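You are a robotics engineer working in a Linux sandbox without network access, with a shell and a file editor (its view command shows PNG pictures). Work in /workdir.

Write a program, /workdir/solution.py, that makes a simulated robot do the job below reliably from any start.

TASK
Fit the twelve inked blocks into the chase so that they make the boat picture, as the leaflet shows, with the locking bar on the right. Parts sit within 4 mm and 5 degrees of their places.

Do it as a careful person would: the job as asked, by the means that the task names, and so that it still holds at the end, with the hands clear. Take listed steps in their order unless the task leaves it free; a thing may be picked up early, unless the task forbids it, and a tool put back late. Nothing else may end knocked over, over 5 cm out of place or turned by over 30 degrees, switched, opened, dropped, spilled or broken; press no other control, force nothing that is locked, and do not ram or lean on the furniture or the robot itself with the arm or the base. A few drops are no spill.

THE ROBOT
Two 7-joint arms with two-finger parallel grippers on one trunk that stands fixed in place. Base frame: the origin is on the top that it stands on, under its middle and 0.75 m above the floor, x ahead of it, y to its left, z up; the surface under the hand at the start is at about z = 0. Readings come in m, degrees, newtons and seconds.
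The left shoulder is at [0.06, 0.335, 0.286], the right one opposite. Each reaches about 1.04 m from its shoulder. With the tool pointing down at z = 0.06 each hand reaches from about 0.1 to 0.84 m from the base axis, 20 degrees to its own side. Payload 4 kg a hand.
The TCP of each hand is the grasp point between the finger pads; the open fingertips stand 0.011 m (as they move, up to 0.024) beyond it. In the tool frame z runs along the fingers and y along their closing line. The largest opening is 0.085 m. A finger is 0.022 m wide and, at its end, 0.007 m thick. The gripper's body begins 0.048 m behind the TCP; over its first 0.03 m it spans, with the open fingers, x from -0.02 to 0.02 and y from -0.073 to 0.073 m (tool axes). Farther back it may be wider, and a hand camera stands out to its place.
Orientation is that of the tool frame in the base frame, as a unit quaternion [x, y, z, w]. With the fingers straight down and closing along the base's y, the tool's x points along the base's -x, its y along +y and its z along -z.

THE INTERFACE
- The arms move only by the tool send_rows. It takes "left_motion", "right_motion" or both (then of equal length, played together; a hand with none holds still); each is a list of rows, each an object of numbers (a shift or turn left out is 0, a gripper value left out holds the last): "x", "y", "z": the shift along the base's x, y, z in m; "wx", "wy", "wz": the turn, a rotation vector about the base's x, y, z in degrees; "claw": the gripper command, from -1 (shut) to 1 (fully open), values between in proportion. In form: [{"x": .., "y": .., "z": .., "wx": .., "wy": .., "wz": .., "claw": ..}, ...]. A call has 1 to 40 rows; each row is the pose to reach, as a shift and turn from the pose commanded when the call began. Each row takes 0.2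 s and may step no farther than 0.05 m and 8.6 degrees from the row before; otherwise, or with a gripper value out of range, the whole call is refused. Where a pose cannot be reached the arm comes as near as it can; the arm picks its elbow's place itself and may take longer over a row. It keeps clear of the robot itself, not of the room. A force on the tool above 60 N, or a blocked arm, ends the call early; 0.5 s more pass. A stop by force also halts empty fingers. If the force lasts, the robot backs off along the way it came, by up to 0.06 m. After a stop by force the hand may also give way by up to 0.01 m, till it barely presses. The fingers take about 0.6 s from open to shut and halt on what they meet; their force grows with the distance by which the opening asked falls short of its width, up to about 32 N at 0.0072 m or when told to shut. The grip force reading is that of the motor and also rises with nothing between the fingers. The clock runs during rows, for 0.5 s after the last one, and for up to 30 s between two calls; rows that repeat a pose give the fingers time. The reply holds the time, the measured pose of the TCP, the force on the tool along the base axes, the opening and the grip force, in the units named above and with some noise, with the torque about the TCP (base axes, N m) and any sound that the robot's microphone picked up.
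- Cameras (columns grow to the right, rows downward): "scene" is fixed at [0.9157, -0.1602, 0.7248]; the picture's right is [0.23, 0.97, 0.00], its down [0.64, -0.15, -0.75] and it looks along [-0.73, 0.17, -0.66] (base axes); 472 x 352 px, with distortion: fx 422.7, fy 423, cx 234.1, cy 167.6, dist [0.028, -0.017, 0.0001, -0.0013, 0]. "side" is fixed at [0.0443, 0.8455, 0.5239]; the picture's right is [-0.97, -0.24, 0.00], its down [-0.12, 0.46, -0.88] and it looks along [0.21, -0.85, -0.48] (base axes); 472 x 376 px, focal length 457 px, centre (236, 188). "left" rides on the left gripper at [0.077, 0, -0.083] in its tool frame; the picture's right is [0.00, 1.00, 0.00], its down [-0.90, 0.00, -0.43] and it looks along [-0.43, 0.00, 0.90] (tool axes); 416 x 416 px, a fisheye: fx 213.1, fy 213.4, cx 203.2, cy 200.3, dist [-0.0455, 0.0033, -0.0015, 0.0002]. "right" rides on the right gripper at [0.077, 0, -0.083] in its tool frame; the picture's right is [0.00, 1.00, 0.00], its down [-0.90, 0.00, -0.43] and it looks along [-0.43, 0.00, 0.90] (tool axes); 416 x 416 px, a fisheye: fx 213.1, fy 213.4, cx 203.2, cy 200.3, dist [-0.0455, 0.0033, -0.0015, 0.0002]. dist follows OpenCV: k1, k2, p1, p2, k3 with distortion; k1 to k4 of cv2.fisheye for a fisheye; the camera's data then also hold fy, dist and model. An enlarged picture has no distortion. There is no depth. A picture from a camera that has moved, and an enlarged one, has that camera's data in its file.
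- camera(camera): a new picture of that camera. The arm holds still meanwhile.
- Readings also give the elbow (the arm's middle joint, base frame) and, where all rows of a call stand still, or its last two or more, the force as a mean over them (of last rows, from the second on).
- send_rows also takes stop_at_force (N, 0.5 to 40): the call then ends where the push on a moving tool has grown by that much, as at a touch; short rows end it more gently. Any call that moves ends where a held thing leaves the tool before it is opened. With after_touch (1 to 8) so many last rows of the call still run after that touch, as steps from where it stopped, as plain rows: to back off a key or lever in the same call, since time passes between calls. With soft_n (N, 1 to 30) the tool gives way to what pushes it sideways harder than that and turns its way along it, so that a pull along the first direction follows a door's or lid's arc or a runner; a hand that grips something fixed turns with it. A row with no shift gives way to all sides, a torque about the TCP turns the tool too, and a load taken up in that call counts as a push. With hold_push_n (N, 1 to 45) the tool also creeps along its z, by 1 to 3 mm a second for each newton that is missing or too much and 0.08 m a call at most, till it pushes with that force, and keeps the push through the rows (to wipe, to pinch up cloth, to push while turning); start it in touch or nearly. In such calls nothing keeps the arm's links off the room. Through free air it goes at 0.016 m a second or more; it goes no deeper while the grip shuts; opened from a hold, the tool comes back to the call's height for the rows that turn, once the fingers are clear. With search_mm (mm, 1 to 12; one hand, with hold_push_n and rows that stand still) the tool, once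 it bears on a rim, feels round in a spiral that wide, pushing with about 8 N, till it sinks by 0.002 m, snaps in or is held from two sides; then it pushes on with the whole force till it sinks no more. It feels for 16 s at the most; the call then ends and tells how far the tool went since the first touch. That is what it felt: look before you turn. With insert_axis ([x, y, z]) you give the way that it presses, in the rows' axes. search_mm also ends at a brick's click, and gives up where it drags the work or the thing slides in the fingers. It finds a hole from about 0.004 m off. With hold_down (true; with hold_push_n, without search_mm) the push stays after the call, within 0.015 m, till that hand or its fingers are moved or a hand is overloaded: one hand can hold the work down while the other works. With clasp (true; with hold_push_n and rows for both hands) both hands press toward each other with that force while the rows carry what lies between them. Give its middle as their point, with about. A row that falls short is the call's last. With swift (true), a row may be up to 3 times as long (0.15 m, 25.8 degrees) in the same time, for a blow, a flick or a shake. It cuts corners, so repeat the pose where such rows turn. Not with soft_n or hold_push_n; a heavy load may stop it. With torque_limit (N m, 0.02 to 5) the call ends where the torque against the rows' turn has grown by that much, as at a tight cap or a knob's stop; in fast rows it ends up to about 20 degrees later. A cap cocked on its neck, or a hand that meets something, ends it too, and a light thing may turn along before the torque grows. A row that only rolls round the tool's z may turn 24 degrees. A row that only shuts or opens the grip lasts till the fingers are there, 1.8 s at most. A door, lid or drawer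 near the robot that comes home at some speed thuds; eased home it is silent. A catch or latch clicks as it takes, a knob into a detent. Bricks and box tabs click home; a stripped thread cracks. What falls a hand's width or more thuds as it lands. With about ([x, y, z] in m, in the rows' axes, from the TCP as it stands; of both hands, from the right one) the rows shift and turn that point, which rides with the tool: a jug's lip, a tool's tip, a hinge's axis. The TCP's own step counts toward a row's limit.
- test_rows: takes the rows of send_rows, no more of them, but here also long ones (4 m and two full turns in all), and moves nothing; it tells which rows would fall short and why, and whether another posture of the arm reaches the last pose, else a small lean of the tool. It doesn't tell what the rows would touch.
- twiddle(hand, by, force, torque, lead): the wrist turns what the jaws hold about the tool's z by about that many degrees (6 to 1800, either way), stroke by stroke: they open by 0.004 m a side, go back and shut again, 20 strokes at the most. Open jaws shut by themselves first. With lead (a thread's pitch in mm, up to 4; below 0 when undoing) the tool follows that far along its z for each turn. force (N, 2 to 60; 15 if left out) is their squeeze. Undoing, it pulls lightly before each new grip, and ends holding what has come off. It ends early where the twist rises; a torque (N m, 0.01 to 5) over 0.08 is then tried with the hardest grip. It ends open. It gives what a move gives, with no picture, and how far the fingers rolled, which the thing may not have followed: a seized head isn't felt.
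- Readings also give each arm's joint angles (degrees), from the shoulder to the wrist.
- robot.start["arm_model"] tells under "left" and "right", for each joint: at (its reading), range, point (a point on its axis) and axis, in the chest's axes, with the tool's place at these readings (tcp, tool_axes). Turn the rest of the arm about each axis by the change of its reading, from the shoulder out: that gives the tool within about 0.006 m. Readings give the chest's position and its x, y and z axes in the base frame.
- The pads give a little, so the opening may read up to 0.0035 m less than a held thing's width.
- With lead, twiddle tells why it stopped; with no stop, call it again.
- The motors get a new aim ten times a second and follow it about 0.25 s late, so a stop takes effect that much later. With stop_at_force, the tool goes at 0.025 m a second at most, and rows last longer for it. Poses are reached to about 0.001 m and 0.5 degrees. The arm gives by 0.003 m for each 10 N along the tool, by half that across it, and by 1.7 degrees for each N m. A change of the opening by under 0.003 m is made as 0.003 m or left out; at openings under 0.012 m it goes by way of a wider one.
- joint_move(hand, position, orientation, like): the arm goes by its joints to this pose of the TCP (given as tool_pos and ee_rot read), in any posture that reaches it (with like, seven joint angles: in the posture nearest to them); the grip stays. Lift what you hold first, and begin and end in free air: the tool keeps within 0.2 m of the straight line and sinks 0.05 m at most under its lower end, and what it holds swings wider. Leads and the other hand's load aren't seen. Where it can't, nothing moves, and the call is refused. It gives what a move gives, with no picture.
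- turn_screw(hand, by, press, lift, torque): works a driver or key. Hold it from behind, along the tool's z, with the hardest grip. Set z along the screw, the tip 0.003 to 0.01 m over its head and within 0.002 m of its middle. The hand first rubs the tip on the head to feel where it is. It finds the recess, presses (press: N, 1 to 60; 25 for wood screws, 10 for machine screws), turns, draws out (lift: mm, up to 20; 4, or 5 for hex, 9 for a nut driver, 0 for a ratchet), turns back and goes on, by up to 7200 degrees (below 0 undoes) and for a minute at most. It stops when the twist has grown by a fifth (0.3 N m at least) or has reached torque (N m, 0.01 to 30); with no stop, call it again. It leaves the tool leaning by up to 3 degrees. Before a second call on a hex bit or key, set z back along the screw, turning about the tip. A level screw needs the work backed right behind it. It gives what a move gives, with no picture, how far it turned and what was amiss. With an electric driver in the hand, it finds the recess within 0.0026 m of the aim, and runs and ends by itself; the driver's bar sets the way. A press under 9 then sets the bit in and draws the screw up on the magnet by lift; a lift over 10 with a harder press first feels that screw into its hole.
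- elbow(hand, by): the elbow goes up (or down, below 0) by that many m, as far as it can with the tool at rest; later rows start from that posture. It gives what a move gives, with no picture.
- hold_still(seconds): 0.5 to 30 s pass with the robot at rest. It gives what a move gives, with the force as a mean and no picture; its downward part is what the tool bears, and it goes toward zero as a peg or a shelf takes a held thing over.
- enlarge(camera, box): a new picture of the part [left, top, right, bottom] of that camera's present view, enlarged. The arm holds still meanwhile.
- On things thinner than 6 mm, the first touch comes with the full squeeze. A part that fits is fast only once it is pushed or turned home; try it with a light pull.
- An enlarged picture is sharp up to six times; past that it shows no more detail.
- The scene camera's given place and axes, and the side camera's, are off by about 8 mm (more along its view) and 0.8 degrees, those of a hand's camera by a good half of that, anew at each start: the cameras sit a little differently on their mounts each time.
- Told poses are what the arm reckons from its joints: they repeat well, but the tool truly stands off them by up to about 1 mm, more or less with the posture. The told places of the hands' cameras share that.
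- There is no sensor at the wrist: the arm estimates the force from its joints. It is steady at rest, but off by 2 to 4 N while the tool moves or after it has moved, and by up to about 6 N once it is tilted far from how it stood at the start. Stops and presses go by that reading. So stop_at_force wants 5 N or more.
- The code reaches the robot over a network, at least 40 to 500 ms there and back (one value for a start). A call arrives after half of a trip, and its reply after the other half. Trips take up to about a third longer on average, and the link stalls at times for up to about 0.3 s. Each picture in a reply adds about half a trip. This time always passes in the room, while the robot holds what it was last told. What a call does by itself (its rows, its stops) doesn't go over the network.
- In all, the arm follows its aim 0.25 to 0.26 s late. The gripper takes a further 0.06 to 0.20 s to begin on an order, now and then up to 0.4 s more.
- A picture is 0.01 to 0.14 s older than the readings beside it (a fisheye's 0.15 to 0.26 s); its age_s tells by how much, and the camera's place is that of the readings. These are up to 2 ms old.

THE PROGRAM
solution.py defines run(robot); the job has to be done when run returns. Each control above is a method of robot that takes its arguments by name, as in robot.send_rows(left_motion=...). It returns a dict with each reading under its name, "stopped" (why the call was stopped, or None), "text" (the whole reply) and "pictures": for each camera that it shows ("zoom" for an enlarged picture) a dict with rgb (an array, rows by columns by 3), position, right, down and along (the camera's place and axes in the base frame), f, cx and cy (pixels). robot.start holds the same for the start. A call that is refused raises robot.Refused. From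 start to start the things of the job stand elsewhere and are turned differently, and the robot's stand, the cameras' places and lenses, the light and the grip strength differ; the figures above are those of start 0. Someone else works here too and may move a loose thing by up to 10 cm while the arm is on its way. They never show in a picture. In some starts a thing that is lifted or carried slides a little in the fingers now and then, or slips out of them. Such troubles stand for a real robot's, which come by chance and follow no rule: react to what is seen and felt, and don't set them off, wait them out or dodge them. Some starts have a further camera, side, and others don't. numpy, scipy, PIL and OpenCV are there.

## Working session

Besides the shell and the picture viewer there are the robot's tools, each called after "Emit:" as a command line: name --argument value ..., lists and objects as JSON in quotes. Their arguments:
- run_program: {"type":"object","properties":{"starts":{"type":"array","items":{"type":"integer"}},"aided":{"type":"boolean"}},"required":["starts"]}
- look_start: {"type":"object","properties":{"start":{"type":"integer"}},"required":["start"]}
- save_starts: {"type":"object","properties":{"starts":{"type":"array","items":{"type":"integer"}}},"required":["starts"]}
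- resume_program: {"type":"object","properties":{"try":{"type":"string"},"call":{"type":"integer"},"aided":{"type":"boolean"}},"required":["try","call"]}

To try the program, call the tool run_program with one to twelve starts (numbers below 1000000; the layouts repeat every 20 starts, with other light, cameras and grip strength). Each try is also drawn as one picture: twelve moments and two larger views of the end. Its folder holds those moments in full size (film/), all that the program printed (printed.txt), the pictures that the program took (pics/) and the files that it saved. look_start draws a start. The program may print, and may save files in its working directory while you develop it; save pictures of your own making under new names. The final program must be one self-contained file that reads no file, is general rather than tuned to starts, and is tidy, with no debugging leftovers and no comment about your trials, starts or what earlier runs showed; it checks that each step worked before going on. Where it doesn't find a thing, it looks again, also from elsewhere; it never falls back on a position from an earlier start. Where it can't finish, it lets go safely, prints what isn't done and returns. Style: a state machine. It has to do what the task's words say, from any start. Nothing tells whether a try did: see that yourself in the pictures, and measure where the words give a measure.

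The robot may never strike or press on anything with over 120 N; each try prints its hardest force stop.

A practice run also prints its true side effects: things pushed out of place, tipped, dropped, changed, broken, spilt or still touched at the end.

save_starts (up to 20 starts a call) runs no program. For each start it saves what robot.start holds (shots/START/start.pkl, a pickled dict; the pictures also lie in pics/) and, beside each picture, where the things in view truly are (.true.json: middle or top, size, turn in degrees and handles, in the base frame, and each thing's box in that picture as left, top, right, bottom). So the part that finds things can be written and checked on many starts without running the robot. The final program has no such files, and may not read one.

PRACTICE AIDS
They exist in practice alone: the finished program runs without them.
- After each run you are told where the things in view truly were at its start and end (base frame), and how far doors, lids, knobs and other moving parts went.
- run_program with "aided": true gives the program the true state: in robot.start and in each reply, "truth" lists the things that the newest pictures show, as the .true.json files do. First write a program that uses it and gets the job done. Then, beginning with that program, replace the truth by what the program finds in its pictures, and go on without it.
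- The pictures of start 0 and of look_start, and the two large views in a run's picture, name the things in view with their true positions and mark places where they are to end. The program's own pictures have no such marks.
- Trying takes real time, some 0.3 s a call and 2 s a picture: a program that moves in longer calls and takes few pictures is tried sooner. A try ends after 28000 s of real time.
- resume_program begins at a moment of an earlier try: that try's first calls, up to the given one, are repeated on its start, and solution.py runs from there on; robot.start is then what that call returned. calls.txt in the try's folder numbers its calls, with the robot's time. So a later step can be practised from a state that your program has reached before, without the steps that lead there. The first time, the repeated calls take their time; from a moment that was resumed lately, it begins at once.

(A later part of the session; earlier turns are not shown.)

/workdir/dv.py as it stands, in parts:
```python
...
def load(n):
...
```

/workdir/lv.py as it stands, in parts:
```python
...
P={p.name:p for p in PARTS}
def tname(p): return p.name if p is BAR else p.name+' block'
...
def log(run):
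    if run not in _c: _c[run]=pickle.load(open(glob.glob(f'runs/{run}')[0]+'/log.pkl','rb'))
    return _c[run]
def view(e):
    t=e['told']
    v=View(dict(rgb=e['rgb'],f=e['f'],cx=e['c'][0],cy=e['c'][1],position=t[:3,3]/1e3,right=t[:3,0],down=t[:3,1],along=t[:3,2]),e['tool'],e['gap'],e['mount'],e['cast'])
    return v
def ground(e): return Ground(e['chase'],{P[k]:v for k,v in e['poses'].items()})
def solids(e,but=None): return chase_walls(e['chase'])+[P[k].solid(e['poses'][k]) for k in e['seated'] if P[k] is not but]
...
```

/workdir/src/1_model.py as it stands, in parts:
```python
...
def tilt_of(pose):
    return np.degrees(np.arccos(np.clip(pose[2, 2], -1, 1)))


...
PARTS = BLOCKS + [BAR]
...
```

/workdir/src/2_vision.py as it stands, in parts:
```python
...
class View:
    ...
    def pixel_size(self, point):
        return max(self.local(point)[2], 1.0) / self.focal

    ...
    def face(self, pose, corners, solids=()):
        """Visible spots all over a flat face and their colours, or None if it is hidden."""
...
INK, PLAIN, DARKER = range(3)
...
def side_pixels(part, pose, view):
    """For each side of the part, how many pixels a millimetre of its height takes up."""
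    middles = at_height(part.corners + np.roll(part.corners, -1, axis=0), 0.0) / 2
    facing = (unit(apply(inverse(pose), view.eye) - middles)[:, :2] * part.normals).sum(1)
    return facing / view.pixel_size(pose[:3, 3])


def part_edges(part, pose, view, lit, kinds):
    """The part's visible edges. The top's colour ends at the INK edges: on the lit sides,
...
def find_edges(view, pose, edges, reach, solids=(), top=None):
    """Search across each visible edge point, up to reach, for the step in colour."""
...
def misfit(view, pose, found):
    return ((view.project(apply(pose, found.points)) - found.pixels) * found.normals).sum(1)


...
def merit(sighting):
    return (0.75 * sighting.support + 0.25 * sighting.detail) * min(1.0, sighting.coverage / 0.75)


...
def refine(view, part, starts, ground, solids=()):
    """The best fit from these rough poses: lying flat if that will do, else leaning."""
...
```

```bash
cd /workdir && cat src/5_job.py src/dev.py lv.py
```

```text
# --------------------------------------------------------------------------- the job

TRIES = 9               # for each part
SURE = 0.85             # the merit of a sighting that needs no second look
TOUCH = 9.0             # newtons
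OVER_RIM = 2.5 - FLOOR  # a part that is lifted so far from its seat passes over the rim


class State(Enum):
    FIND_CHASE = auto()
    CALIBRATE = auto()
    SURVEY = auto()
    CHOOSE = auto()
    LOCATE = auto()
    PLAN = auto()
    APPROACH = auto()
    GRASP = auto()
    SET_DOWN = auto()
    CARRY = auto()
    SEAT = auto()
    CHECK = auto()
    NUDGE = auto()
    REVIEW = auto()
    RECOVER = auto()
    FINISH = auto()
    DONE = auto()


class Job:
    """The state machine: each state is the method of that name and returns the next one."""

    def __init__(self, robot):
        self.arms = [Arm(robot, "right"), Arm(robot, "left")]
        self.poses, self.merits, self.seated = {}, {}, set()
        self.tries = Counter()
        self.part = self.chosen = self.held = None
        self.complete = False

    def run(self):
        state = State.FIND_CHASE
        while state is not State.DONE:
            try:
                state = getattr(self, state.name.lower())()
            except Trouble as trouble:
                print(f"{self.part.name if self.part else 'setting up'}: {trouble}")
                state = State.DONE if state is State.FINISH else State.RECOVER

    # ---- helpers

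    @property
    def ground(self):
        return Ground(self.arm.chase, self.poses)

    @property
    def planner(self):
        return Planner(self.ground)

    def spent(self, what, limit):
        self.tries[what] += 1
        return self.tries[what] > limit

    def solids(self, but=None):
        """What may hide a part in the chase from the camera."""
        return chase_walls(self.arm.chase) + [
            part.solid(self.poses[part]) for part in self.seated if part is not but]

    def in_chase(self, pose):
        return self.ground.beyond(OUTSIDE, pose) < 0

    def offset(self, part):
        """How the part stands off its place: shift and turn in the chase's frame."""
        vector = to_vector(inverse(self.arm.chase @ part.place) @ self.poses[part])
        if part is BAR and abs(vector[5]) > 90:
            self.poses[part] = self.poses[part] @ turn(z=180)
            return self.offset(part)
        return vector

    def in_place(self, part):
        offset = self.offset(part)
        return (np.linalg.norm(offset[:3]) < 3.6 and abs(offset[5]) < 3.5
                and tilt_of(self.poses[part]) < 2)

    def travel(self, goal, gap=None):
        """Rise above everything, then go to a stance that is above everything too."""
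        arm, planner = self.arm, self.planner
        start = planner.above(arm.aim, arm.gap, self.part, self.held, HEADROOM - 2)
        arm.move(start, *planner.way(arm, start, goal), gap=gap, pace=45 if self.held is None else 30)
        arm.settle()

    def park(self):
        arm = self.arm
        rest = arm.upright((300, 480 * arm.sign, 300), -60 * arm.sign)
        if arm.chase is None:
            arm.move(rest)
        else:
            self.travel(rest)

    def use(self, arm):
        if arm is not self.arm:
            self.park()
            self.arm = arm

    def scan(self, point, radius, twist=0.0):
        """Look down on a point with the arm on that side, and note the loose parts there."""
        if self.arm.sign * point[1] < -150:
            self.use(next(arm for arm in self.arms if arm is not self.arm))
        self.travel(self.planner.viewpoint(self.arm, point, 90 + 1.25 * radius, twist), OPEN)
        loose = [part for part in PARTS if part not in self.seated]
        for part, sighting in search(self.arm.look(point, radius), loose, self.ground,
                                     self.solids()).items():
            if merit(sighting) > min(self.merits.get(part, 0), SURE):
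                self.note(part, sighting)

    def note(self, part, sighting):
        self.poses[part], self.merits[part] = sighting.pose, merit(sighting)

    def sight(self, part, pose):
        """Look closely at a part that is expected at this pose; whether it is there."""
        view = self.arm.look(pose[:3, 3], part.radius + 25)
        best = refine(view, part, [pose], self.ground, self.solids(part))
        if merit(best) < SURE:
            best = max([best, *search(view, [part], self.ground, self.solids(part)).values()], key=merit)
        if merit(best) > 0.7:
            self.note(part, best)
        return merit(best) > 0.7

    def sight_chase(self, solids):
        """Set the chase's pose right for the arm's present posture."""
        arm = self.arm
        view = arm.look(arm.chase[:3, 3], 125)
        fit = fit_chase(view, arm.chase, (3, 3, FIXED, FIXED, FIXED, 1), (2.9, 1.5, 1), solids)
        if fit.support < 0.4:
            raise Trouble("the chase is not where it was")
        arm.chase = fit.pose

    def holding(self):
        width = self.chosen.grip.width
        return width - (4 if self.chosen.seating else 14) < self.arm.gap < width + 6

    def let_go(self):
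        self.arm.set_gap(self.arm.gap + 9)
        self.poses[self.part], self.held = self.arm.tool @ self.held, None
        self.arm.move(raised(self.arm.aim, 45), pace=20)

    # ---- getting to know the scene

    def find_chase(self):
        self.arm = self.arms[1]
        self.park()
        self.arm = arm = self.arms[0]
        for y, twist in product((-60, 90, -220), (0, 70)):
            arm.move(arm.upright((320, y, 300), twist), gap=OPEN)
            arm.chase = find_chase(arm.look(np.array([290, y + 70, -TABLE]), 230), -TABLE)
            if arm.chase is not None:
                self.arms[1].chase = arm.chase = levelled(shift(z=-TABLE - arm.chase[2, 3]) @ arm.chase)
                return State.CALIBRATE
        print("the chase was not found")
        return State.FINISH

    def calibrate(self):
        """Feel the height of the chase's floor, then measure how the camera is mounted."""
        arm = self.arm
        if self.spent(arm, 4):
            return State.FINISH
        spot = apply(arm.chase, [30 * (self.tries[arm] - 1), 0, FLOOR + fingertip(40)])
        floor = arm.upright(spot, -50 * arm.sign)
        self.travel(raised(floor, 60), gap=40)
        arm.move(raised(floor, 12), pace=20)
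        if arm.move(raised(floor, -12), pace=3, touch=7) or abs(arm.stance[2] - floor[2]) > 7:
            raise Trouble("the chase's floor was not felt")
        z = arm.stance[2] - fingertip(arm.gap) - FLOOR
        views = []
        for twist, height in ((-95, 210), (0, 260), (95, 210)):
            self.travel(self.planner.viewpoint(arm, arm.chase[:3, 3], height, twist * arm.sign), OPEN)
            views.append(arm.look(arm.chase[:3, 3], 135))
        result = calibrate(views, z)
        if result is None:
            raise Trouble("the chase was not seen clearly")
        arm.mount, arm.chase = result
        arm.cast = views[1].colour_within(arm.chase @ shift(z=FLOOR), OPENING) * [1, 1, 0] + arm.cast
        arm.calibrated = True
        return State.SURVEY

    def survey(self):
        for aside in (130, 350):
            self.scan(apply(self.arm.chase, [-aside * self.arm.sign, 5, 0]), 215)
        for arm in self.arms:
            if not arm.calibrated:
                self.use(arm)
                return State.CALIBRATE
        return State.CHOOSE

    # ---- one part after the other

    def choose(self):
        self.part = next((part for part in PARTS if part not in self.seated), None)
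        if self.part is None:
            return State.REVIEW
        if self.spent(self.part, TRIES):
            return State.FINISH
        return State.PLAN if self.part in self.poses else State.LOCATE

    def locate(self):
        """Search for the part, beginning where it was last seen."""
        part, chase = self.part, self.arm.chase
        last = np.r_[self.poses.pop(part, chase)[:2, 3], chase[2, 3]]
        self.merits.pop(part, None)
        spots = [apply(chase, [x, y, 0]) for x in range(-450, 451, 150) for y in (-80, 80)]
        spots.sort(key=lambda spot: np.linalg.norm(spot - last) + 900 * (spot[1] * self.arm.sign < -150))
        for spot, radius, twist in [(last, 170, 0), (last, 120, 70)] + [(spot, 140, 0) for spot in spots]:
            self.scan(spot, radius, twist * np.sign(self.arm.twist(self.arm.aim)))
            if self.merits.get(part, 0) > SURE:
                break
        if part not in self.poses:
            print(f"{part.name}: not found")
            return State.FINISH
        return State.CHOOSE

    def plan(self):
        """Choose the arm and the grip: straight to the place if possible, else to a better spot."""
        part, planner = self.part, self.planner
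        offset = self.offset(part)
        if self.in_chase(self.poses[part]) and self.in_place(part):
            self.seated.add(part)
            return State.CHOOSE
        if np.linalg.norm(offset[:2]) < 12 and abs(offset[5]) < 20:
            return State.NUDGE
        options = planner.seating_plans(self.arms, part)
        if min((cost for cost, _ in options), default=np.inf) > 6:
            options += planner.moving_plans(self.arms, part)
        options.sort(key=lambda option: option[0] + 0.3 * (option[1].arm is not self.arm))
        for plan in [plan for cost, plan in options if cost < np.inf][:25]:
            arm, held = plan.arm, plan.grip.held
            goal = plan.goal if plan.seating else planner.set_down(arm, part, held, plan.grasp)
            if goal is None:
                continue
            self.use(arm)
            start = planner.above(arm.aim, arm.gap)
            over, lifted = planner.above(plan.grasp, plan.opening), planner.above(plan.grasp, 0, part, held)
            if arm.can_follow([start, *planner.way(arm, start, over), plan.grasp, lifted,
                               *planner.way(arm, lifted, planner.above(goal, 0, part, held)), goal]):
                self.chosen = plan._replace(goal=goal)
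                return State.APPROACH
        print(f"{part.name}: no grip found")
        return State.LOCATE

    def approach(self):
        """Stand over the part and see that it still lies as it did."""
        part, plan, expected = self.part, self.chosen, self.poses[self.part]
        self.travel(self.planner.above(plan.grasp, plan.opening), plan.opening)
        if not self.sight(part, expected):
            print(f"{part.name}: not where it was")
            return State.LOCATE
        if part is BAR and difference(expected, self.poses[part])[1] > 90:
            self.poses[part] = self.poses[part] @ turn(z=180)
        grasp = self.arm.stance_of(grasp_pose(plan.grip, self.poses[part]), self.arm.twist(plan.grasp))
        distance, angle = difference(expected, self.poses[part])
        if distance > 10 or angle > 7 or self.planner.room(grasp, plan.opening, part) < 1:
            return State.CHOOSE
        self.chosen = plan._replace(grasp=grasp)
        return State.GRASP

    def grasp(self):
        arm, part, plan = self.arm, self.part, self.chosen
        arm.move(raised(plan.grasp, 15), pace=10)
        if not arm.move(plan.grasp, pace=5, touch=TOUCH) or arm.stance[2] - plan.grasp[2] > 2.5:
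            raise Trouble("the fingers came down on something")
        arm.set_gap(0)
        if not self.holding():
            raise Trouble("the fingers did not shut on it")
        tip = inverse(arm.tool) @ grasp_pose(plan.grip, self.poses[part])
        self.held = shift(tip[0, 3], 0, tip[2, 3]) @ plan.grip.held
        arm.move(self.planner.above(arm.aim, arm.gap, part, self.held), pace=12)
        if not self.holding():
            raise Trouble("it slipped out of the fingers")
        return State.CARRY if plan.seating else State.SET_DOWN

    def set_down(self):
        """Put the held part on a free spot of the board."""
        arm, part, plan = self.arm, self.part, self.chosen
        goal = self.planner.set_down(arm, part, self.held, arm.aim) if plan.seating else plan.goal
        if goal is None:
            raise Trouble("there is no free spot for it")
        self.travel(self.planner.above(goal, arm.gap, part, self.held))
        if not self.holding():
            raise Trouble("it slipped out of the fingers")
        arm.move(raised(goal, -1), pace=5, touch=TOUCH)
        self.let_go()
        return State.CHOOSE

    def carry(self):
        """Bring the part over its place and measure how it hangs in the fingers."""
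        arm, part = self.arm, self.part
        self.travel(self.planner.above(self.chosen.goal, arm.gap, part, self.held))
        if not self.holding():
            raise Trouble("it slipped out of the fingers")
        expected = arm.tool @ self.held
        fit = fit_held(arm.look(expected[:3, 3], part.radius + 15), part, expected)
        if merit(fit) < 0.65:
            print(f"{part.name}: not seen clearly in the fingers")
            return State.SET_DOWN
        self.held = inverse(arm.tool) @ fit.pose
        self.poses[part] = fit.pose
        if not 1.5 < self.depth() < (7 if part is BAR else 10) or tilt_of(fit.pose) > 15:
            print(f"{part.name}: hangs badly in the fingers")
            return State.SET_DOWN
        self.sight_chase([other.solid(self.poses[other]) for other in self.seated | {part}])
        return State.SEAT

    def depth(self):
        """How far the fingertips reach below the held part's top."""
        return -apply(inverse(self.held), gripper_points(self.arm.gap))[:, 2].min()

    def seat(self):
        """Lower the part beside its neighbours, push it against them and let go."""
        arm, part = self.arm, self.part

        def at(x, y, lift, pitch=0.0):
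            pose = arm.chase @ shift(x, y, lift) @ part.place @ turn(x=pitch)
            return arm.stance_of(pose @ inverse(self.held), arm.twist(arm.aim))

        def lower(stance):
            if not arm.move(stance, pace=4, touch=TOUCH) or arm.stance[2] - stance[2] > 2.5:
                raise Trouble("it came down on something")

        outlines = [other.top(inverse(arm.chase) @ self.poses[other])[:, :2] for other in self.seated]
        x, y = entry_offset(part, outlines + ([] if part is BAR else WALLS[:3]))
        front = -2.25 - 2 * PLAY * (part.row % 3)
        low = self.depth() + 1.5 + BLOCK_TOP - part.place[2, 3] if part.row else 0.7
        arm.move(at(x, y, 28), pace=10)
        lower(at(x, y, max(OVER_RIM, low)))
        if part is BAR:
            arm.move(at(-2, y, OVER_RIM), at(-2, 4, OVER_RIM), pace=3)
            lower(at(-2, 4, low + 3, 3))
            arm.move(at(-2, front, low + 3, 3), pace=3)
            lower(at(-2, front, low - 0.5))
        else:
            if part.row:
                y = front
                arm.move(at(x, y, max(OVER_RIM, low)), pace=3)
            lower(at(x, y, low))
            arm.move(at(x, front, low), at(-0.5, front, low), pace=3)
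        self.let_go()
        self.poses[part] = arm.chase @ part.place
        return State.CHECK

    def check(self):
        part = self.part
        if not self.sight(part, self.poses[part]):
            return State.LOCATE
        if self.in_place(part):
            self.seated.add(part)
        else:
            print(f"{part.name}: not yet in its place")
        return State.CHOOSE

    def nudge(self):
        """Drag a part that lies nearly right into its place, with the fingertips on its top."""
        part = self.part
        pose, gap = self.poses[part], 0.0 if part is BAR else 10.0
        held = min((inverse(turn(z=yaw) @ FINGERS_DOWN @ shift(z=-fingertip(gap)))
                    for yaw in (0, 180)), key=lambda held: abs(self.arm.twist(
                        self.arm.stance_of(levelled(pose) @ inverse(held)))))
        arm = self.arm
        start = arm.stance_of(levelled(pose) @ inverse(held))
        self.travel(raised(start, 25), gap)
        if arm.move(raised(start, -6), pace=2, touch=6):
            raise Trouble("its top was not felt")
        goal = arm.stance_of(arm.chase @ shift(-0.5, -1.5) @ part.place @ inverse(held), arm.twist(start))
        goal[2] = arm.stance[2] - 2
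        arm.move(goal, pace=2)
        arm.move(raised(goal, 45), pace=15)
        arm.set_gap(OPEN)
        self.poses[part] = arm.chase @ part.place
        return State.CHECK

    # ---- the end

    def review(self):
        """Measure all the parts in the chase once more."""
        arm = self.arm
        self.travel(self.planner.viewpoint(arm, arm.chase[:3, 3], 230), OPEN)
        self.sight_chase([part.solid(self.poses[part]) for part in self.seated])
        views = [arm.look(apply(arm.chase, [x, 0, BLOCK_TOP]), 85) for x in (-35, 35)]
        wrong = set()
        for part in PARTS:
            fit = max((fit_part(view, part, self.poses[part], LYING, self.solids(part), (3, 1.5, 0.8))
                       for view in views), key=merit)
            if merit(fit) > 0.6:
                self.note(part, fit)
            if not (merit(fit) > 0.6 or self.sight(part, self.poses[part])) or not self.in_place(part):
                wrong.add(part)
        self.seated -= wrong
        self.complete = not wrong
        return State.FINISH if self.complete else State.CHOOSE

    def recover(self):
        """Get the hand free and clear after a step went wrong, then look again."""
        arm = self.arm
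        if self.spent(State.RECOVER, 40):
            return State.FINISH
        if self.held is not None and self.holding():
            if self.spent((self.part, self.tries[self.part]), 1):
                self.release()
            else:
                arm.move(self.planner.above(arm.aim, arm.gap, self.part, self.held), pace=12)
                return State.SET_DOWN
        self.release()
        if arm.chase is None:
            return State.FIND_CHASE
        if not all(each.calibrated for each in self.arms):
            return State.SURVEY if arm.calibrated else State.CALIBRATE
        return State.LOCATE if self.part else State.CHOOSE

    def release(self):
        """Lower whatever is held till it rests, open the fingers and rise."""
        arm = self.arm
        if self.held is not None:
            if self.holding():
                lowest = self.part.foot(arm.tool @ self.held)[:, 2].min()
                arm.move(raised(arm.aim, self.ground.table - lowest), pace=5, touch=TOUCH)
            self.let_go()
        elif arm.chase is not None:
            if self.chosen and arm.gap < self.chosen.opening:
                arm.set_gap(self.chosen.opening)
            arm.move(self.planner.above(arm.aim, arm.gap), pace=15)

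    def finish(self):
        missing = [part.name for part in PARTS if part not in self.seated]
        print("All parts are in the chase." if self.complete else
              "Not done: " + (", ".join(missing) or "the last check"))
        self.release()
        self.park()
        return State.DONE


def run(robot):
    Job(robot).run()


# ======================= development recorder (not part of the final program)
import pickle, time, traceback
np.set_printoptions(suppress=True, linewidth=200, precision=1)
LOG, TRUTH, CLOCK = [], {}, [0.0]
def tname(p): return p.name if p is BAR else p.name + ' block'
def terr(p, pose):
    t = TRUTH.get(tname(p))
    if t is None: return ''
    mid = apply(pose, np.r_[(p.corners.min(0) + p.corners.max(0)) / 2, -p.height / 2])
    dy = wrapped(np.degrees(np.arctan2(pose[1, 0], pose[0, 0])) - t['yaw'])
    if p is BAR: dy = (dy + 90) % 180 - 90
    return 'err %s' % np.r_[mid - np.array(t['centre']) * 1e3, dy, tilt_of(pose) - t['tilt']]
class Spy:
    def __init__(s, r):
        s.r, s.start, s.Refused = r, r.start, r.Refused
        for t in r.start.get('truth', []): TRUTH[t['name']] = t
    def __getattr__(s, name):
        def call(**kw):
            try: o = getattr(s.r, name)(**kw)
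            except s.r.Refused as e:
                print('      REFUSED', name, e); raise
            for t in o.get('truth', []): TRUTH[t['name']] = t
            CLOCK[0] = o.get('t', CLOCK[0])
            if name == 'test_rows' and not o['text'].startswith('every'): print('      TEST', o['text'][:150].replace('\n', ' '))
            if o.get('stopped'): print('      STOP', o['stopped'][:150])
            for line in o['text'].split('\n'):
                if 'sound' in line or 'hear' in line or 'short' in line and name != 'test_rows': print('      TEXT', line[:150])
            return o
        return call
def run(robot):
    job = Job(Spy(robot)); t0 = time.time(); cur = ['']
    look = Arm.look
    def spylook(arm, point, radius):
        v = look(arm, point, radius)
        LOG.append(dict(state=cur[0], part=job.part and job.part.name, side=arm.side, rgb=np.uint8(v.rgb), f=v.focal, c=v.centre, told=v.told,
                        tool=v.tool, gap=arm.gap, mount=arm.mount, cast=arm.cast, chase=arm.chase, truth=dict(TRUTH), held=job.held, t=CLOCK[0],
                        poses={p.name: x for p, x in job.poses.items()}, seated=[p.name for p in job.seated], point=point, radius=radius))
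        return v
    Arm.look = spylook
    move = Arm.move
    def spymove(arm, *st, **kw):
        r = move(arm, *st, **kw)
        if cur[0] in ('grasp', 'seat', 'nudge', 'set_down'): print('        lag', arm.stance - arm.aim, 'gap %.1f' % arm.gap)
        return r
    Arm.move = spymove
    def wrap(name):
        f = getattr(job, name)
        def g():
            cur[0] = name; n = f(); p = job.part; a = job.arm; x = ''
            if name == 'calibrate' and a.calibrated: x = f'mount {to_vector(a.mount)} chase {to_vector(a.chase)}'
            if name == 'survey': x = ' '.join(f'{q.name}:{m:.2f}' for q, m in job.merits.items())
            if name == 'plan' and n is State.APPROACH:
                c = job.chosen; x = f'seating {c.seating} grasp {c.grasp} tw {a.twist(c.grasp):.0f} goal tw {a.twist(c.goal):.0f} roll {c.grip.roll} w {c.grip.width:.1f}'
            if name in ('approach', 'check', 'locate') and p in job.poses: x = f'merit {job.merits.get(p, 0):.2f} tilt {tilt_of(job.poses[p]):.0f} {terr(p, job.poses[p])}'
            if name == 'check' and p in job.poses: x += f' OFF {job.offset(p)}'
            if name == 'carry' and job.held is not None: x = f'depth {job.depth():.1f} vs plan {to_vector(inverse(job.chosen.grip.held) @ job.held)} {terr(p, job.poses[p])} chase {to_vector(a.chase)[[0,1,5]]}'
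            if name == 'review': x = ''.join(f'\n     {q.name} {job.merits[q]:.2f} {job.offset(q)}' for q in PARTS)
            if name != 'choose': print(f'{CLOCK[0]:5.0f} #{len(LOG)} {a.side[0]} {name} [{p and p.name}] -> {n.name} {x}')
            return n
        setattr(job, name, g)
    for s in State:
        if s is not State.DONE: wrap(s.name.lower())
    try: job.run()
    except Exception: traceback.print_exc(); print(traceback.format_exc())
    print('real', round(time.time() - t0))
    pickle.dump(LOG, open('log.pkl', 'wb'))
import sys,time,pickle,glob; from core import *
np.set_printoptions(suppress=True,linewidth=200,precision=2)
P={p.name:p for p in PARTS}
def tname(p): return p.name if p is BAR else p.name+' block'
_c={}
def log(run):
    if run not in _c: _c[run]=pickle.load(open(glob.glob(f'runs/{run}')[0]+'/log.pkl','rb'))
    return _c[run]
def view(e):
    t=e['told']
    v=View(dict(rgb=e['rgb'],f=e['f'],cx=e['c'][0],cy=e['c'][1],position=t[:3,3]/1e3,right=t[:3,0],down=t[:3,1],along=t[:3,2]),e['tool'],e['gap'],e['mount'],e['cast'])
    return v
def ground(e): return Ground(e['chase'],{P[k]:v for k,v in e['poses'].items()})
def solids(e,but=None): return chase_walls(e['chase'])+[P[k].solid(e['poses'][k]) for k in e['seated'] if P[k] is not but]
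def draw(v,p,pose,col,img,S=1):
    for z in (0,-p.band,-p.height):
        q=v.project(apply(pose,at_height(p.corners,z)))
        cv2.polylines(img,[np.int32((q+.5)*S*16-8)],True,col if z==0 else tuple(c//2 for c in col),1,cv2.LINE_AA,4)
def big(v,S=1,g=1): return np.uint8(255*(cv2.resize(np.uint8(v.rgb),None,fx=S,fy=S,interpolation=cv2.INTER_CUBIC)/255.)**g).copy()
def label(img,t): cv2.putText(img,str(t),(3,14),cv2.FONT_HERSHEY_SIMPLEX,.45,(255,255,0),1,cv2.LINE_AA); return img
def montage(ims,cols,name='v/m.png'):
    h=max(i.shape[0] for i in ims); w=max(i.shape[1] for i in ims)
    M=np.zeros((h*((len(ims)+cols-1)//cols),w*cols,3),np.uint8)
    for k,i in enumerate(ims): M[k//cols*h:k//cols*h+i.shape[0],k%cols*w:k%cols*w+i.shape[1]]=i
    cv2.imwrite(name,M[...,::-1])
def terr(e,p,pose):
    t=e['truth'].get(tname(p))
    if t is None: return np.zeros(5)
    mid=apply(pose,np.r_[(p.corners.min(0)+p.corners.max(0))/2,-p.height/2])
    dy=(np.degrees(np.arctan2(pose[1,0],pose[0,0]))-t['yaw']+180)%360-180
    if p is BAR: dy=(dy+90)%180-90
    return np.r_[mid-np.array(t['centre'])*1e3,dy,tilt_of(pose)-t['tilt']]
if __name__=='__main__':
    ims=[]
    for a in sys.argv[1:]:
        run,ns=a.split(':')
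        for n in ns.split(','):
            e=log(run)[int(n)-1]; ims.append(label(big(view(e)),f"{run} #{n} {e['state']} {e['part']}"))
    montage(ims,3 if len(ims)!=4 else 2)
```

View /workdir/start0/pics/000_scene.png

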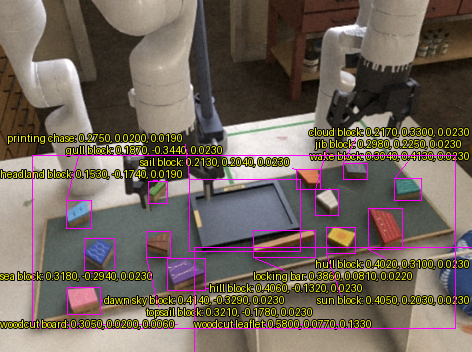

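```bash
cd /workdir && ls runs runs/007_start0 runs/007_start0/film shots | head -120; cat t8.py par.sh; cat runs/007_start0/printed.txt | grep -v lag | cut -c1-170 | head -60
```

```text
runs:
002_start0
003_start9
004_start9
005_start9
006_start0
006_start1
006_start11
006_start13
006_start2
006_start3
006_start5
006_start6
007_start0
007_start1
007_start2
007_start3

runs/007_start0:
calls.txt
film
film.png
log.pkl
pics
printed.txt
solution.py

runs/007_start0/film:
00_0s.png
01_32s.png
02_57s.png
03_99s.png
04_126s.png
05_163s.png
06_207s.png
07_266s.png
08_333s.png
09_461s.png
10_573s.png
11_705s.png

shots:
0
1
10
11
12
13
14
15
16
17
18
19
2
3
4
5
6
7
8
9
from lv import *
import core
def sides(v,p,pose,sol):
    top=v.face(pose,p.corners,sol); out=[]
    sc=side_pixels(p,pose,v)
    for lit in ((),(0,1,2,3)):
        f=find_edges(v,pose,part_edges(p,pose,v,lit,(INK,)),1.0,sol,top); a=agreement(v,pose,f); m=misfit(v,pose,f)*v.pixel_size(pose[:3,3])
        out.append(' '.join(f'{a[f.lines==l].mean():.2f}/{f.weights[f.lines==l].mean():.2f}/{np.median(m[f.lines==l]):+.1f}' if (f.lines==l).any() and (not lit or sc[l]>0) else '-' for l in range(4)))
    return ' || '.join(out)
for run in sys.argv[1:]:
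    M=[]
    for i,e in enumerate(log(run)):
        if e['state'] not in('approach','check','carry') or e['radius']==125: continue
        p=P[e['part']]; v=view(e); sol=solids(e,p)
        if e['state']=='carry': f=fit_held(v,p,e['tool']@e['held']); sol=()
        else: f=refine(v,p,[e['poses'][p.name]],ground(e),sol)
        M.append(merit(f)); er=terr(e,p,f.pose)
        if merit(f)<.86 or abs(er[4])>2 or abs(er[2])>1.6: print(run[4:],i+1,e['state'],p.name,'m%.2f s%.2f c%.2f d%.2f'%(merit(f),*f[1:4]),er[2:],sides(v,p,f.pose,sol) if f.support else '')
    print(run,np.percentile(M,[0,10,50,90]))
s=$1; shift; a=""; b=""; k=0
for n in "$@"; do if [ $((k%2)) = 0 ]; then a="$a $n"; else b="$b $n"; fi; k=$((k+1)); done
export OMP_NUM_THREADS=1 OPENBLAS_NUM_THREADS=1
python $s $a > v/a.txt 2>&1 & python $s $b > v/b.txt 2>&1; wait; cat v/a.txt v/b.txt
    9 #1 r find_chase [None] -> CALIBRATE 
      STOP stopped in row 6 (right hand): the force on the tool changed by as much as was asked; the commanded pose now lies on the row's line, as far along as t
   27 #4 r calibrate [None] -> SURVEY mount [-0.5 -1.5 -2.6  0.3 -0.4 -0.3] chase [275.3  19.5  26.2  -0.   -0.  -90.2]
   43 #6 l survey [None] -> CALIBRATE sea:0.79 headland:0.93 sail:0.70 hill:0.87 dawn sky:0.63 topsail:0.99 gull:0.93 locking bar:0.68
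      STOP stopped in row 7 (left hand): the force on the tool changed by as much as was asked; the commanded pose now lies on the row's line, as far along as th
   61 #9 l calibrate [None] -> SURVEY mount [ 1.7 -1.5 -7.7 -0.4 -0.7  0.9] chase [274.9  18.7  26.   -0.   -0.  -91.3]
   71 #11 l survey [None] -> CHOOSE sea:0.79 headland:0.93 sail:0.95 hill:0.87 dawn sky:0.63 topsail:0.99 gull:0.93 locking bar:0.98 hull:0.86 wake:0.97 jib:0.85 cloud:0.
   74 #11 r plan [sea] -> APPROACH seating True grasp [ 314.6 -298.5   51.3    0.     0.  -317.9] tw -145 goal tw 21 roll 0 w 43.5
   82 #12 r approach [sea] -> GRASP merit 0.91 tilt 0 err [ 0.7 -0.3  0.4  0.1  0. ]
   88 #12 r grasp [sea] -> CARRY 
   96 #14 r carry [sea] -> SEAT depth 5.7 vs plan [ 0.7 -0.1  0.5 -0.1  1.1 -0.3] err [-0.7 -0.7  1.2 -0.6  0.9] chase [274.8  19.2 -90.4]
  107 #14 r seat [sea] -> CHECK 
  107 #15 r check [sea] -> CHOOSE merit 0.85 tilt 0 err [-0.1 -0.4  0.3 -0.4  0. ] OFF [-0.  -1.4  0.1 -0.  -0.   0. ]
  112 #15 l plan [hull] -> APPROACH seating True grasp [400.7 307.2  51.2  -0.   -0.  169.2] tw -7 goal tw 149 roll 0 w 43.5
  115 #16 l approach [hull] -> GRASP merit 0.85 tilt 0 err [-1.1  0.2  0.3 -1.1  0. ]
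  122 #16 l grasp [hull] -> CARRY 
  126 #18 l carry [hull] -> SEAT depth 6.3 vs plan [ 0.3 -0.9  1.  -0.4  0.4 -1.2] err [-1.6 -1.2  1.3 -1.7  0.7] chase [273.7  17.2 -91.3]
  136 #18 l seat [hull] -> CHECK 
  136 #19 l check [hull] -> CHOOSE merit 0.88 tilt 0 err [-0.8 -1.9  0.4 -1.3  0. ] OFF [ 0.1 -0.8  0.4  0.  -0.  -0. ]
  136 #19 l plan [wake] -> APPROACH seating True grasp [304.5 417.5  51.1   0.    0.  267.2] tw 68 goal tw -26 roll 0 w 43.5
  142 #20 l approach [wake] -> GRASP merit 0.91 tilt 0 err [-1.7 -1.9  0.1 -0.7  0. ]
  148 #20 l grasp [wake] -> CARRY 
  155 #22 l carry [wake] -> SEAT depth 5.3 vs plan [ 3.   0.4  0.3  0.1 -0.1 -1.1] err [ 0.2  0.3  0.1 -1.4  0.1] chase [274.9  18.6 -91.3]
  166 #22 l seat [wake] -> CHECK 
  166 #23 l check [wake] -> CHOOSE merit 0.97 tilt 0 err [ 0.4 -0.4  0.2 -1.4  0. ] OFF [ 1.   0.7  0.2  0.   0.  -0.1]
  166 #23 l plan [headland] -> APPROACH seating False grasp [ 145.1 -170.3   40.7   -0.9  -14.4  145.9] tw 46 goal tw -20 roll 0 w 47.5
  171 #24 l approach [headland] -> GRASP merit 0.98 tilt 14 err [-0.1  0.7  0.8 -1.9  0.9]
  178 #24 l grasp [headland] -> SET_DOWN 
  188 #24 l set_down [headland] -> CHOOSE 
  192 #24 r plan [headland] -> APPROACH seating True grasp [ 224.2 -161.2   50.8   -0.2    0.   -91.1] tw 43 goal tw 27 roll 0 w 47.5
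  196 #25 r approach [headland] -> GRASP merit 0.90 tilt 0 err [-0.2 -0.5  0.1  0.2  0. ]
  203 #25 r grasp [headland] -> CARRY 
  206 #27 r carry [headland] -> SEAT depth 6.0 vs plan [ 0.3 -0.2  0.8  0.   1.4 -0.2] err [ 0.3 -0.5  0.7 -0.4  0.4] chase [274.2  19.4 -90.4]
  218 #27 r seat [headland] -> CHECK 
  218 #28 r check [headland] -> CHOOSE merit 0.86 tilt 0 err [-0.2 -0.1  0.6 -0.3  0. ] OFF [ 0.6 -0.9  0.4 -0.  -0.   0.1]
  223 #28 l plan [jib] -> APPROACH seating True grasp [301.9 217.9  50.5   0.   -0.  108.6] tw -47 goal tw -38 roll 0 w 47.5
jib: not where it was
  226 #29 l approach [jib] -> LOCATE merit 0.85 tilt 0 err [-54.  -54.3   0.    0.6   0. ]
  299 #45 r locate [jib] -> CHOOSE merit 0.85 tilt 0 err [ 1.5 -0.   0.1 -1.6  0. ]
  303 #45 l plan [jib] -> APPROACH seating True grasp [357.2 272.1  50.5   0.    0.  106.4] tw -63 goal tw -38 roll 0 w 47.5
  306 #46 l approach [jib] -> GRASP merit 0.91 tilt 0 err [-0.   0.3  0.1 -1.6  0. ]
  313 #46 l grasp [jib] -> CARRY 
  316 #48 l carry [jib] -> SEAT depth 5.5 vs plan [ 0.2  0.5  0.3 -0.1  0.9 -1.6] err [ 0.6  0.3  0.4 -0.9 -0.4] chase [275.1  19.  -91.3]
  328 #48 l seat [jib] -> CHECK 
  328 #49 l check [jib] -> CHOOSE merit 0.91 tilt 0 err [ 0.2 -0.4  0.1 -1.3  0. ] OFF [-0.6 -1.7  0.1  0.   0.   0.1]
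  333 #49 r plan [sail] -> APPROACH seating True grasp [ 212.1  212.3   50.4    0.    -0.  -106.3] tw -1 goal tw 32 roll 0 w 47.5
  338 #50 r approach [sail] -> GRASP merit 0.82 tilt 0 err [-0.1 -1.   0.4 -0.2  0. ]
  345 #50 r grasp [sail] -> CARRY 
  348 #52 r carry [sail] -> SEAT depth 5.8 vs plan [-0.7 -0.3  0.4 -0.5  0.9 -0.3] err [ 0.2 -0.7  1.1 -0.6  0.7] chase [274.6  19.5 -90.4]
  360 #52 r seat [sail] -> CHECK 
  360 #53 r check [sail] -> CHOOSE merit 0.87 tilt 0 err [-0.1 -1.1  0.5 -0.2  0. ] OFF [ 0.7 -0.5  0.3 -0.  -0.  -0.8]
  360 #53 r plan [hill] -> APPROACH seating True grasp [ 406.6 -139.5   50.6    0.    -0.   -81.2] tw 70 goal tw 36 roll 0 w 47.5
  364 #54 r approach [hill] -> GRASP merit 0.89 tilt 0 err [ 0.1 -0.8  0.4 -0.3  0. ]
  371 #54 r grasp [hill] -> CARRY 
  373 #56 r carry [hill] -> SEAT depth 5.9 vs plan [ 1.  -0.   0.3 -0.6  1.2 -0. ] err [-0.5 -0.9  0.7 -0.4  1.1] chase [274.7  20.  -90.3]
  386 #56 r seat [hill] -> CHECK 
  386 #57 r check [hill] -> CHOOSE merit 0.81 tilt 0 err [-0.6 -0.8  0.4  0.   0. ] OFF [ 0.7 -0.   0.2 -0.  -0.  -0.7]
      TEST right hand would fall short: row 6, 7, 8 (row 6: the arm would meet the robot's body; short by 0.014 m and 3.0 degrees; another posture of the arm rea
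  392 #57 l plan [cloud] -> APPROACH seating False grasp [220.2 330.6  44.    2.9  14.7 168.7] tw -12 goal tw -93 roll 0 w 45.5
  395 #58 l approach [cloud] -> GRASP merit 0.93 tilt 0 err [-1.4 -0.6  0.  -1.5  0. ]
```

```bash
cd /workdir && cat > t9.py <<'E'
from lv import *
e=log('007_start0')[11]
for p in PARTS:
    t=e['truth'].get(tname(p)); print(p.name, np.array(t['size'])*1e3, np.ptp(p.corners,axis=0), {k:v for k,v in t.items() if k not in('size','name','centre','yaw','tilt','box')})
R={p:[] for p in PARTS}
for run in ('007_start0','007_start1','007_start2','007_start3'):
    for i,e in enumerate(log(run)):
        if e['state']!='approach' or (e['side']=='left' and run in('007_start1','007_start2')): continue
        p=P[e['part']]; v=view(e); sol=solids(e,p)
        f=refine(v,p,[e['poses'][p.name]],ground(e),sol)
        if merit(f)<.75 or tilt_of(f.pose)>1: continue
        pose=f.pose; top=v.face(pose,p.corners,sol)
        fd=find_edges(v,pose,part_edges(p,pose,v,(),(INK,)),1.5,sol,top); m=misfit(v,pose,fd)*v.pixel_size(pose[:3,3])
        s=''
        for l in range(4):
            k=(fd.lines==l)&(fd.weights>.5)
            if k.sum()>3:
                u=np.linalg.norm(fd.points[k][:,:2]-p.corners[l],axis=1); L=np.linalg.norm(p.corners[l]-p.corners[(l+1)%4])
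                c=np.polyfit(u/L,m[k],1); s+=f' [{c[1]:+.1f} {c[0]+c[1]:+.1f} {side_pixels(p,pose,v)[l]*v.pixel_size(pose[:3,3]):+.1f}]'
            else: s+=' [      -       ]'
        R[p].append(f'{run[-1]} {i+1:3d} {e["side"][0]} {merit(f):.2f} px{v.pixel_size(pose[:3,3]):.2f}'+s)
for p in PARTS:
    print(p.name); print('\n'.join('   '+r for r in R[p]))
E
python t9.py
```

```text
sea [51. 44. 22.] [51.39 43.5 ] {'foot_top_z': [0.012, 0.034]}
hull [101.  44.  22.] [101.25  43.5 ] {'foot_top_z': [0.012, 0.034]}
wake [61. 44. 22.] [61.36 43.5 ] {'foot_top_z': [0.012, 0.034]}
headland [61. 48. 22.] [61.38 47.5 ] {'foot_top_z': [0.0, 0.039]}
jib [45. 48. 22.] [45.38 47.5 ] {'foot_top_z': [0.012, 0.034]}
sail [51. 48. 22.] [51.35 47.5 ] {'foot_top_z': [0.012, 0.034]}
hill [63. 48. 22.] [63.35 47.5 ] {'foot_top_z': [0.012, 0.034]}
cloud [37. 46. 22.] [37.45 45.5 ] {'foot_top_z': [0.012, 0.034]}
dawn sky [50. 46. 22.] [50.33 45.5 ] {'foot_top_z': [0.012, 0.034]}
topsail [53. 46. 22.] [53.22 45.5 ] {'foot_top_z': [0.012, 0.034]}
gull [52. 46. 22.] [52.29 45.5 ] {'foot_top_z': [0.012, 0.034]}
sun [43. 46. 22.] [43.44 45.5 ] {'foot_top_z': [0.012, 0.034]}
locking bar [ 14. 138.  20.] [ 13.5 137.5] {'foot_top_z': [0.012, 0.032]}
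sea
   0  12 r 0.89 px0.30 [-0.2 -0.0 -0.1] [+0.0 -0.0 -0.6] [-0.2 -0.3 -0.1] [-0.1 -0.1 +0.4]
   1  12 r 0.91 px0.30 [-0.2 -0.1 -0.2] [-0.1 -0.1 -0.6] [-0.2 -0.3 -0.1] [-0.1 -0.1 +0.4]
   2  12 r 0.94 px0.30 [-0.2 +0.0 -0.1] [+0.0 -0.0 -0.6] [-0.2 -0.1 -0.2] [-0.1 -0.1 +0.4]
   3  12 r 0.86 px0.30 [-0.1 -0.1 -0.1] [-0.1 -0.1 -0.6] [-0.3 -0.4 -0.1] [-0.2 -0.0 +0.4]
   3  14 r 0.92 px0.31 [-0.1 -0.1 -0.1] [-0.2 -0.1 -0.5] [-0.0 -0.2 -0.2] [-0.1 -0.2 +0.3]
hull
   0  16 l 0.90 px0.40 [-0.3 -0.1 -0.2] [-0.2 -0.0 -0.6] [-0.1 -0.2 -0.1] [-0.0 +0.0 +0.2]
   3  18 l 0.85 px0.39 [-0.1 -0.3 -0.1] [-0.0 -0.0 +0.3] [-0.1 -0.1 -0.2] [-0.2 -0.3 -0.7]
wake
   0  20 l 0.91 px0.32 [+0.1 -0.2 -0.1] [-0.5 -0.2 +0.4] [-0.2 -0.1 -0.2] [+0.1 +0.1 -0.6]
   3  22 l 0.92 px0.32 [+0.0 -0.2 -0.1] [-0.2 -0.3 +0.4] [-0.2 -0.2 -0.2] [+0.1 +0.0 -0.6]
headland
   0  25 r 0.90 px0.32 [-0.4 +0.2 -0.1] [+0.1 +0.1 -0.6] [+0.1 -0.1 -0.2] [-0.4 -0.5 +0.4]
   3  26 l 0.91 px0.33 [-0.2 -0.2 -0.1] [-0.0 -0.2 +0.4] [-0.1 -0.1 -0.2] [-0.1 -0.1 -0.6]
jib
   0  46 l 0.89 px0.29 [-0.0 -0.2 -0.1] [-0.2 -0.3 +0.4] [-0.2 -0.2 -0.2] [-0.0 -0.0 -0.5]
   3  30 l 0.85 px0.29 [-0.0 -0.1 -0.1] [-0.2 -0.2 +0.5] [-0.3 -0.3 -0.2] [-0.1 -0.1 -0.6]
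sail
   0  50 r 0.79 px0.31 [-0.1 -0.0 -0.1] [-0.0 -0.1 -0.5] [-0.5 -0.6 -0.2] [-0.5 -0.5 +0.4]
   3  34 r 0.87 px0.31 [-0.1 -0.0 -0.1] [-0.0 -0.1 -0.5] [-0.4 -0.4 -0.2] [-0.3 -0.4 +0.4]
hill
   0  54 r 0.88 px0.33 [-0.4 -0.1 -0.1] [-0.1 +0.0 -0.6] [-0.1 -0.1 -0.2] [-0.6 -0.4 +0.3]
   3  38 r 0.85 px0.34 [-0.4 -0.3 -0.2] [-0.2 -0.1 -0.6] [-0.1 -0.1 -0.2] [-0.3 -0.4 +0.3]
cloud
   0  58 l 0.93 px0.27 [-0.1 -0.1 -0.1] [+0.0 -0.0 +0.6] [-0.1 +0.0 -0.1] [+0.1 -0.3 -0.7]
   0  59 l 0.97 px0.27 [-0.0 -0.1 -0.1] [-0.1 -0.1 +0.4] [-0.1 -0.0 -0.1] [+0.0 -0.0 -0.6]
   0  61 l 0.97 px0.27 [-0.0 -0.1 -0.1] [-0.1 -0.1 +0.4] [-0.1 +0.0 -0.1] [+0.0 -0.0 -0.6]
   3  42 l 0.84 px0.27 [-0.3 -0.4 -0.1] [-0.1 -0.2 +0.6] [-0.1 -0.1 -0.2] [-0.2 -0.0 -0.8]
   3  43 l 0.97 px0.26 [-0.0 -0.2 -0.1] [-0.0 -0.1 +0.4] [-0.1 -0.1 -0.2] [+0.0 -0.0 -0.6]
dawn sky
   0  65 r 0.92 px0.29 [-0.1 -0.2 -0.1] [-0.0 -0.1 -0.4] [-0.0 -0.3 -0.1] [+0.0 +0.0 +0.2]
   0  66 r 0.87 px0.29 [-0.3 -0.4 -0.1] [-0.0 -0.1 -0.5] [-0.0 -0.1 -0.2] [-0.3 -0.4 +0.4]
   3  47 r 0.90 px0.29 [-0.2 -0.3 -0.1] [+0.0 -0.1 -0.5] [-0.1 -0.2 -0.2] [-0.2 -0.3 +0.4]
topsail
   0  70 r 0.92 px0.28 [-0.0 +0.0 -0.1] [+0.0 -0.0 -0.5] [      -       ] [+0.0 -0.0 +0.4]
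   3  51 l 0.94 px0.28 [+0.1 -0.1 -0.1] [-0.1 +0.0 +0.4] [      -       ] [-0.1 +0.1 -0.6]
gull
   0  74 l 0.94 px0.30 [+0.1 -0.2 -0.1] [-0.1 -0.0 +0.4] [-0.3 +0.3 -0.1] [+0.1 +0.0 -0.5]
   3  55 l 0.95 px0.30 [-0.1 -0.2 -0.1] [-0.2 -0.1 +0.4] [-0.3 +0.1 -0.2] [-0.0 +0.0 -0.6]
sun
   0  78 l 0.93 px0.28 [-0.2 -0.3 -0.1] [-0.1 +0.0 +0.4] [-0.1 -0.1 -0.2] [-0.0 -0.0 -0.6]
   3  59 l 0.95 px0.28 [-0.1 -0.2 -0.1] [-0.1 -0.1 +0.4] [-0.1 -0.1 -0.2] [-0.0 +0.0 -0.6]
locking bar
   0  82 l 0.98 px0.48 [-0.1 +0.0 -0.7] [-0.0 -0.1 -0.0] [-0.1 +0.0 +0.0] [-0.1 -0.0 -0.1]
   0  83 l 0.96 px0.46 [-0.0 +0.0 -0.7] [-0.0 -0.1 -0.0] [+0.0 -0.0 +0.1] [-0.1 -0.0 -0.1]
   3  64 l 0.97 px0.47 [+0.1 +0.1 -0.8] [-0.0 +0.1 -0.0] [-0.1 +0.2 +0.1] [+0.1 -0.1 -0.1]
   3  66 l 0.91 px0.47 [-0.4 -0.5 -0.8] [+0.0 -0.1 -0.0] [+0.0 +0.1 +0.1] [-0.1 -0.0 -0.1]
   3  70 l 0.86 px0.45 [-0.2 -0.2 -0.7] [+0.2 +0.2 +0.2] [+0.2 -0.4 +0.1] [+0.1 +0.1 -0.3]
   3  71 l 0.99 px0.45 [-0.0 +0.0 -0.8] [+0.1 -0.0 -0.0] [-2.5 +0.2 +0.1] [-0.0 +0.0 -0.1]
```

```bash
cd /workdir && python - <<'E'
import pickle,numpy as np
np.set_printoptions(suppress=True,precision=3,linewidth=200)
s=pickle.load(open('shots/0/start.pkl','rb'))
m=s['arm_model']['left']
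for k,v in m.items(): print(k,np.array(v).tolist())
print([k for k in s])
E
grep -h -E "TEST|TEXT|REFUSED" runs/007_start*/printed.txt | cut -c1-200 | sort | uniq -c | sort -rn | head -20; head -c 900 runs/007_start2/calls.txt
```

```text
at [-0.73, 12.16, -25.77, 94.86, 5.46, 74.23, 153.93]
range [[-175.0, 175.0], [-126.0, 126.0], [-175.0, 175.0], [2.0, 145.0], [-175.0, 175.0], [-117.0, 117.0], [-175.0, 175.0]]
point [[0.06, 0.33, -0.1283], [0.0599, 0.3354, 0.0], [0.1042, 0.3423, 0.2057], [0.1458, 0.3371, 0.4119], [0.3234, 0.2433, 0.3559], [0.415, 0.1984, 0.3271], [0.4149, 0.1983, 0.1596]]
axis [[0.0, 0.0, -1.0], [-0.0127, 0.9999, 0.0], [0.2106, 0.0027, 0.9776], [0.4136, 0.9059, -0.0916], [0.8648, -0.4223, -0.2718], [0.4388, 0.8986, 0.0001], [0.0, 0.0001, -1.0]]
slides [False, False, False, False, False, False, False]
tcp [0.4149, 0.1983, 0.0176]
tool_axes [[-1.0, -0.0008, 0.0], [-0.0008, 1.0, 0.0001], [0.0, 0.0001, -1.0]]
['stopped', 'text', 't', 'left_tool_pos', 'left_ee_rot', 'left_ft_force', 'left_wrist_torque', 'left_finger_gap', 'left_grasp_force', 'left_joint angles', 'left_elbow', 'right_tool_pos', 'right_ee_rot', 'right_ft_force', 'right_wrist_torque', 'right_finger_gap', 'right_grasp_force', 'right_joint angles', 'right_elbow', 'chest position', 'chest axes', 'pictures', 'arm_model']
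      3       TEST left hand would fall short: row 8, 11, 12, 13, 14, 15, 16, 17, 18 (row 8: joint 1, 4 at its end (1 is at the shoulder); short by 0.038 m and 0.0 degre
      3       TEST left hand would fall short: row 7, 8, 9, 10, 11, 12, 13, 14, 15, 16, 17, 18, 19 (row 7: joint 3, 4 at its end (1 is at the shoulder); short by 0.004 m
      3       TEST left hand would fall short: row 6, 7, 8, 9, 10, 11, 12, 13, 14, 15, 16, 17, 18, 19 (row 6: joint 3, 4 at its end (1 is at the shoulder); short by 0.00
      3       TEST left hand would fall short: row 3, 7, 8, 9, 10, 11, 12, 13 (row 3: joint 1, 4 at its end (1 is at the shoulder); short by 0.038 m and 0.0 degrees; ano
      3       TEST left hand would fall short: row 2, 3, 4, 5, 6, 7, 8, 9, 10, 11, 12 (row 2: joint 4 at its end (1 is at the shoulder); short by 0.007 m and 9.0 degrees
      2       TEST left hand would fall short: row 2, 3, 4, 5, 6, 7, 8, 9, 10, 11, 12 (row 2: joint 4 at its end (1 is at the shoulder); short by 0.01 m and 15.0 degrees
      1       TEST right hand would fall short: row 6, 7, 8 (row 6: the arm would meet the robot's body; short by 0.014 m and 3.0 degrees; another posture of the arm rea
      1       TEST left hand would fall short: row 8, 11, 12, 13, 14, 15, 16, 17, 18 (row 8: joint 1, 4 at its end (1 is at the shoulder); short by 0.035 m and 0.0 degre
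      1       TEST left hand would fall short: row 6, 7, 8, 9, 10, 11, 12, 13, 14, 15, 16, 17, 18 (row 6: joint 3, 4 at its end (1 is at the shoulder); short by 0.002 m 
      1       TEST left hand would fall short: row 6, 7, 8, 9, 10, 11, 12, 13, 14, 15, 16, 17, 18 (row 6: joint 3, 4 at its end (1 is at the shoulder); short by 0.001 m 
      1       TEST left hand would fall short: row 3, 7, 8, 9, 10, 11, 12, 13 (row 3: joint 1, 4 at its end (1 is at the shoulder); short by 0.036 m and 0.0 degrees; ano
      1       TEST left hand would fall short: row 20 (row 20: joint 4, 7 at its end (1 is at the shoulder); short by 0.019 m and 0.0 degrees; no clear posture reaches t
      1       TEST left hand would fall short: row 2, 3, 4, 5, 6, 7, 8, 9, 10, 11, 12 (row 2: joint 4 at its end (1 is at the shoulder); short by 0.01 m and 14.0 degrees
      1       TEST left hand would fall short: row 2, 3, 4, 5, 6, 7, 8, 9, 10, 11, 12 (row 2: joint 4 at its end (1 is at the shoulder); short by 0.009 m and 15.0 degree
      1       TEST left hand would fall short: row 2, 3, 4, 5, 6, 7, 8, 9, 10, 11, 12 (row 2: joint 4 at its end (1 is at the shoulder); short by 0.007 m and 8.0 degrees
      1       TEST left hand would fall short: row 19 (row 19: joint 4 at its end (1 is at the shoulder); short by 0.011 m and 0.0 degrees; no clear posture reaches the 
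1 5.2 s send_rows
2 10.1 s send_rows
3 13.2 s send_rows
4 13.6 s enlarge
5 17.9 s send_rows
6 19.8 s send_rows
7 22.1 s send_rows
8 24.8 s send_rows
9 25.3 s enlarge
10 29.4 s send_rows
11 29.8 s enlarge
12 34.0 s send_rows
13 34.4 s enlarge
14 39.1 s send_rows
15 39.6 s enlarge
16 46.6 s send_rows
17 47.0 s enlarge
18 53.4 s send_rows
19 58.4 s send_rows
20 60.3 s send_rows
21 62.6 s send_rows
22 65.5 s send_rows
23 65.9 s enlarge
24 70.0 s send_rows
25 70.5 s enlarge
26 74.6 s send_rows
27 75.0 s enlarge
28 79.5 s send_rows
29 80.0 s enlarge
30 84.6 s send_rows
31 85.1 s enlarge
32 89.3 s send_rows
33 89.8 s test_rows
34 94.9 s send_rows
35 95.3 s enlarge
36 97.1 s send_rows
37 98.6 s send_rows
38 100.4 s send_rows
39 102.5 s send_rows
40 107.6 s send_rows
41 110.0 s send_rows
42 110.4 s enlarge
43 111.9 s enlarge
44 113.8 s send_rows
45 115.6 s send_rows
46 117.1 s send_rows
47 119.2 
```

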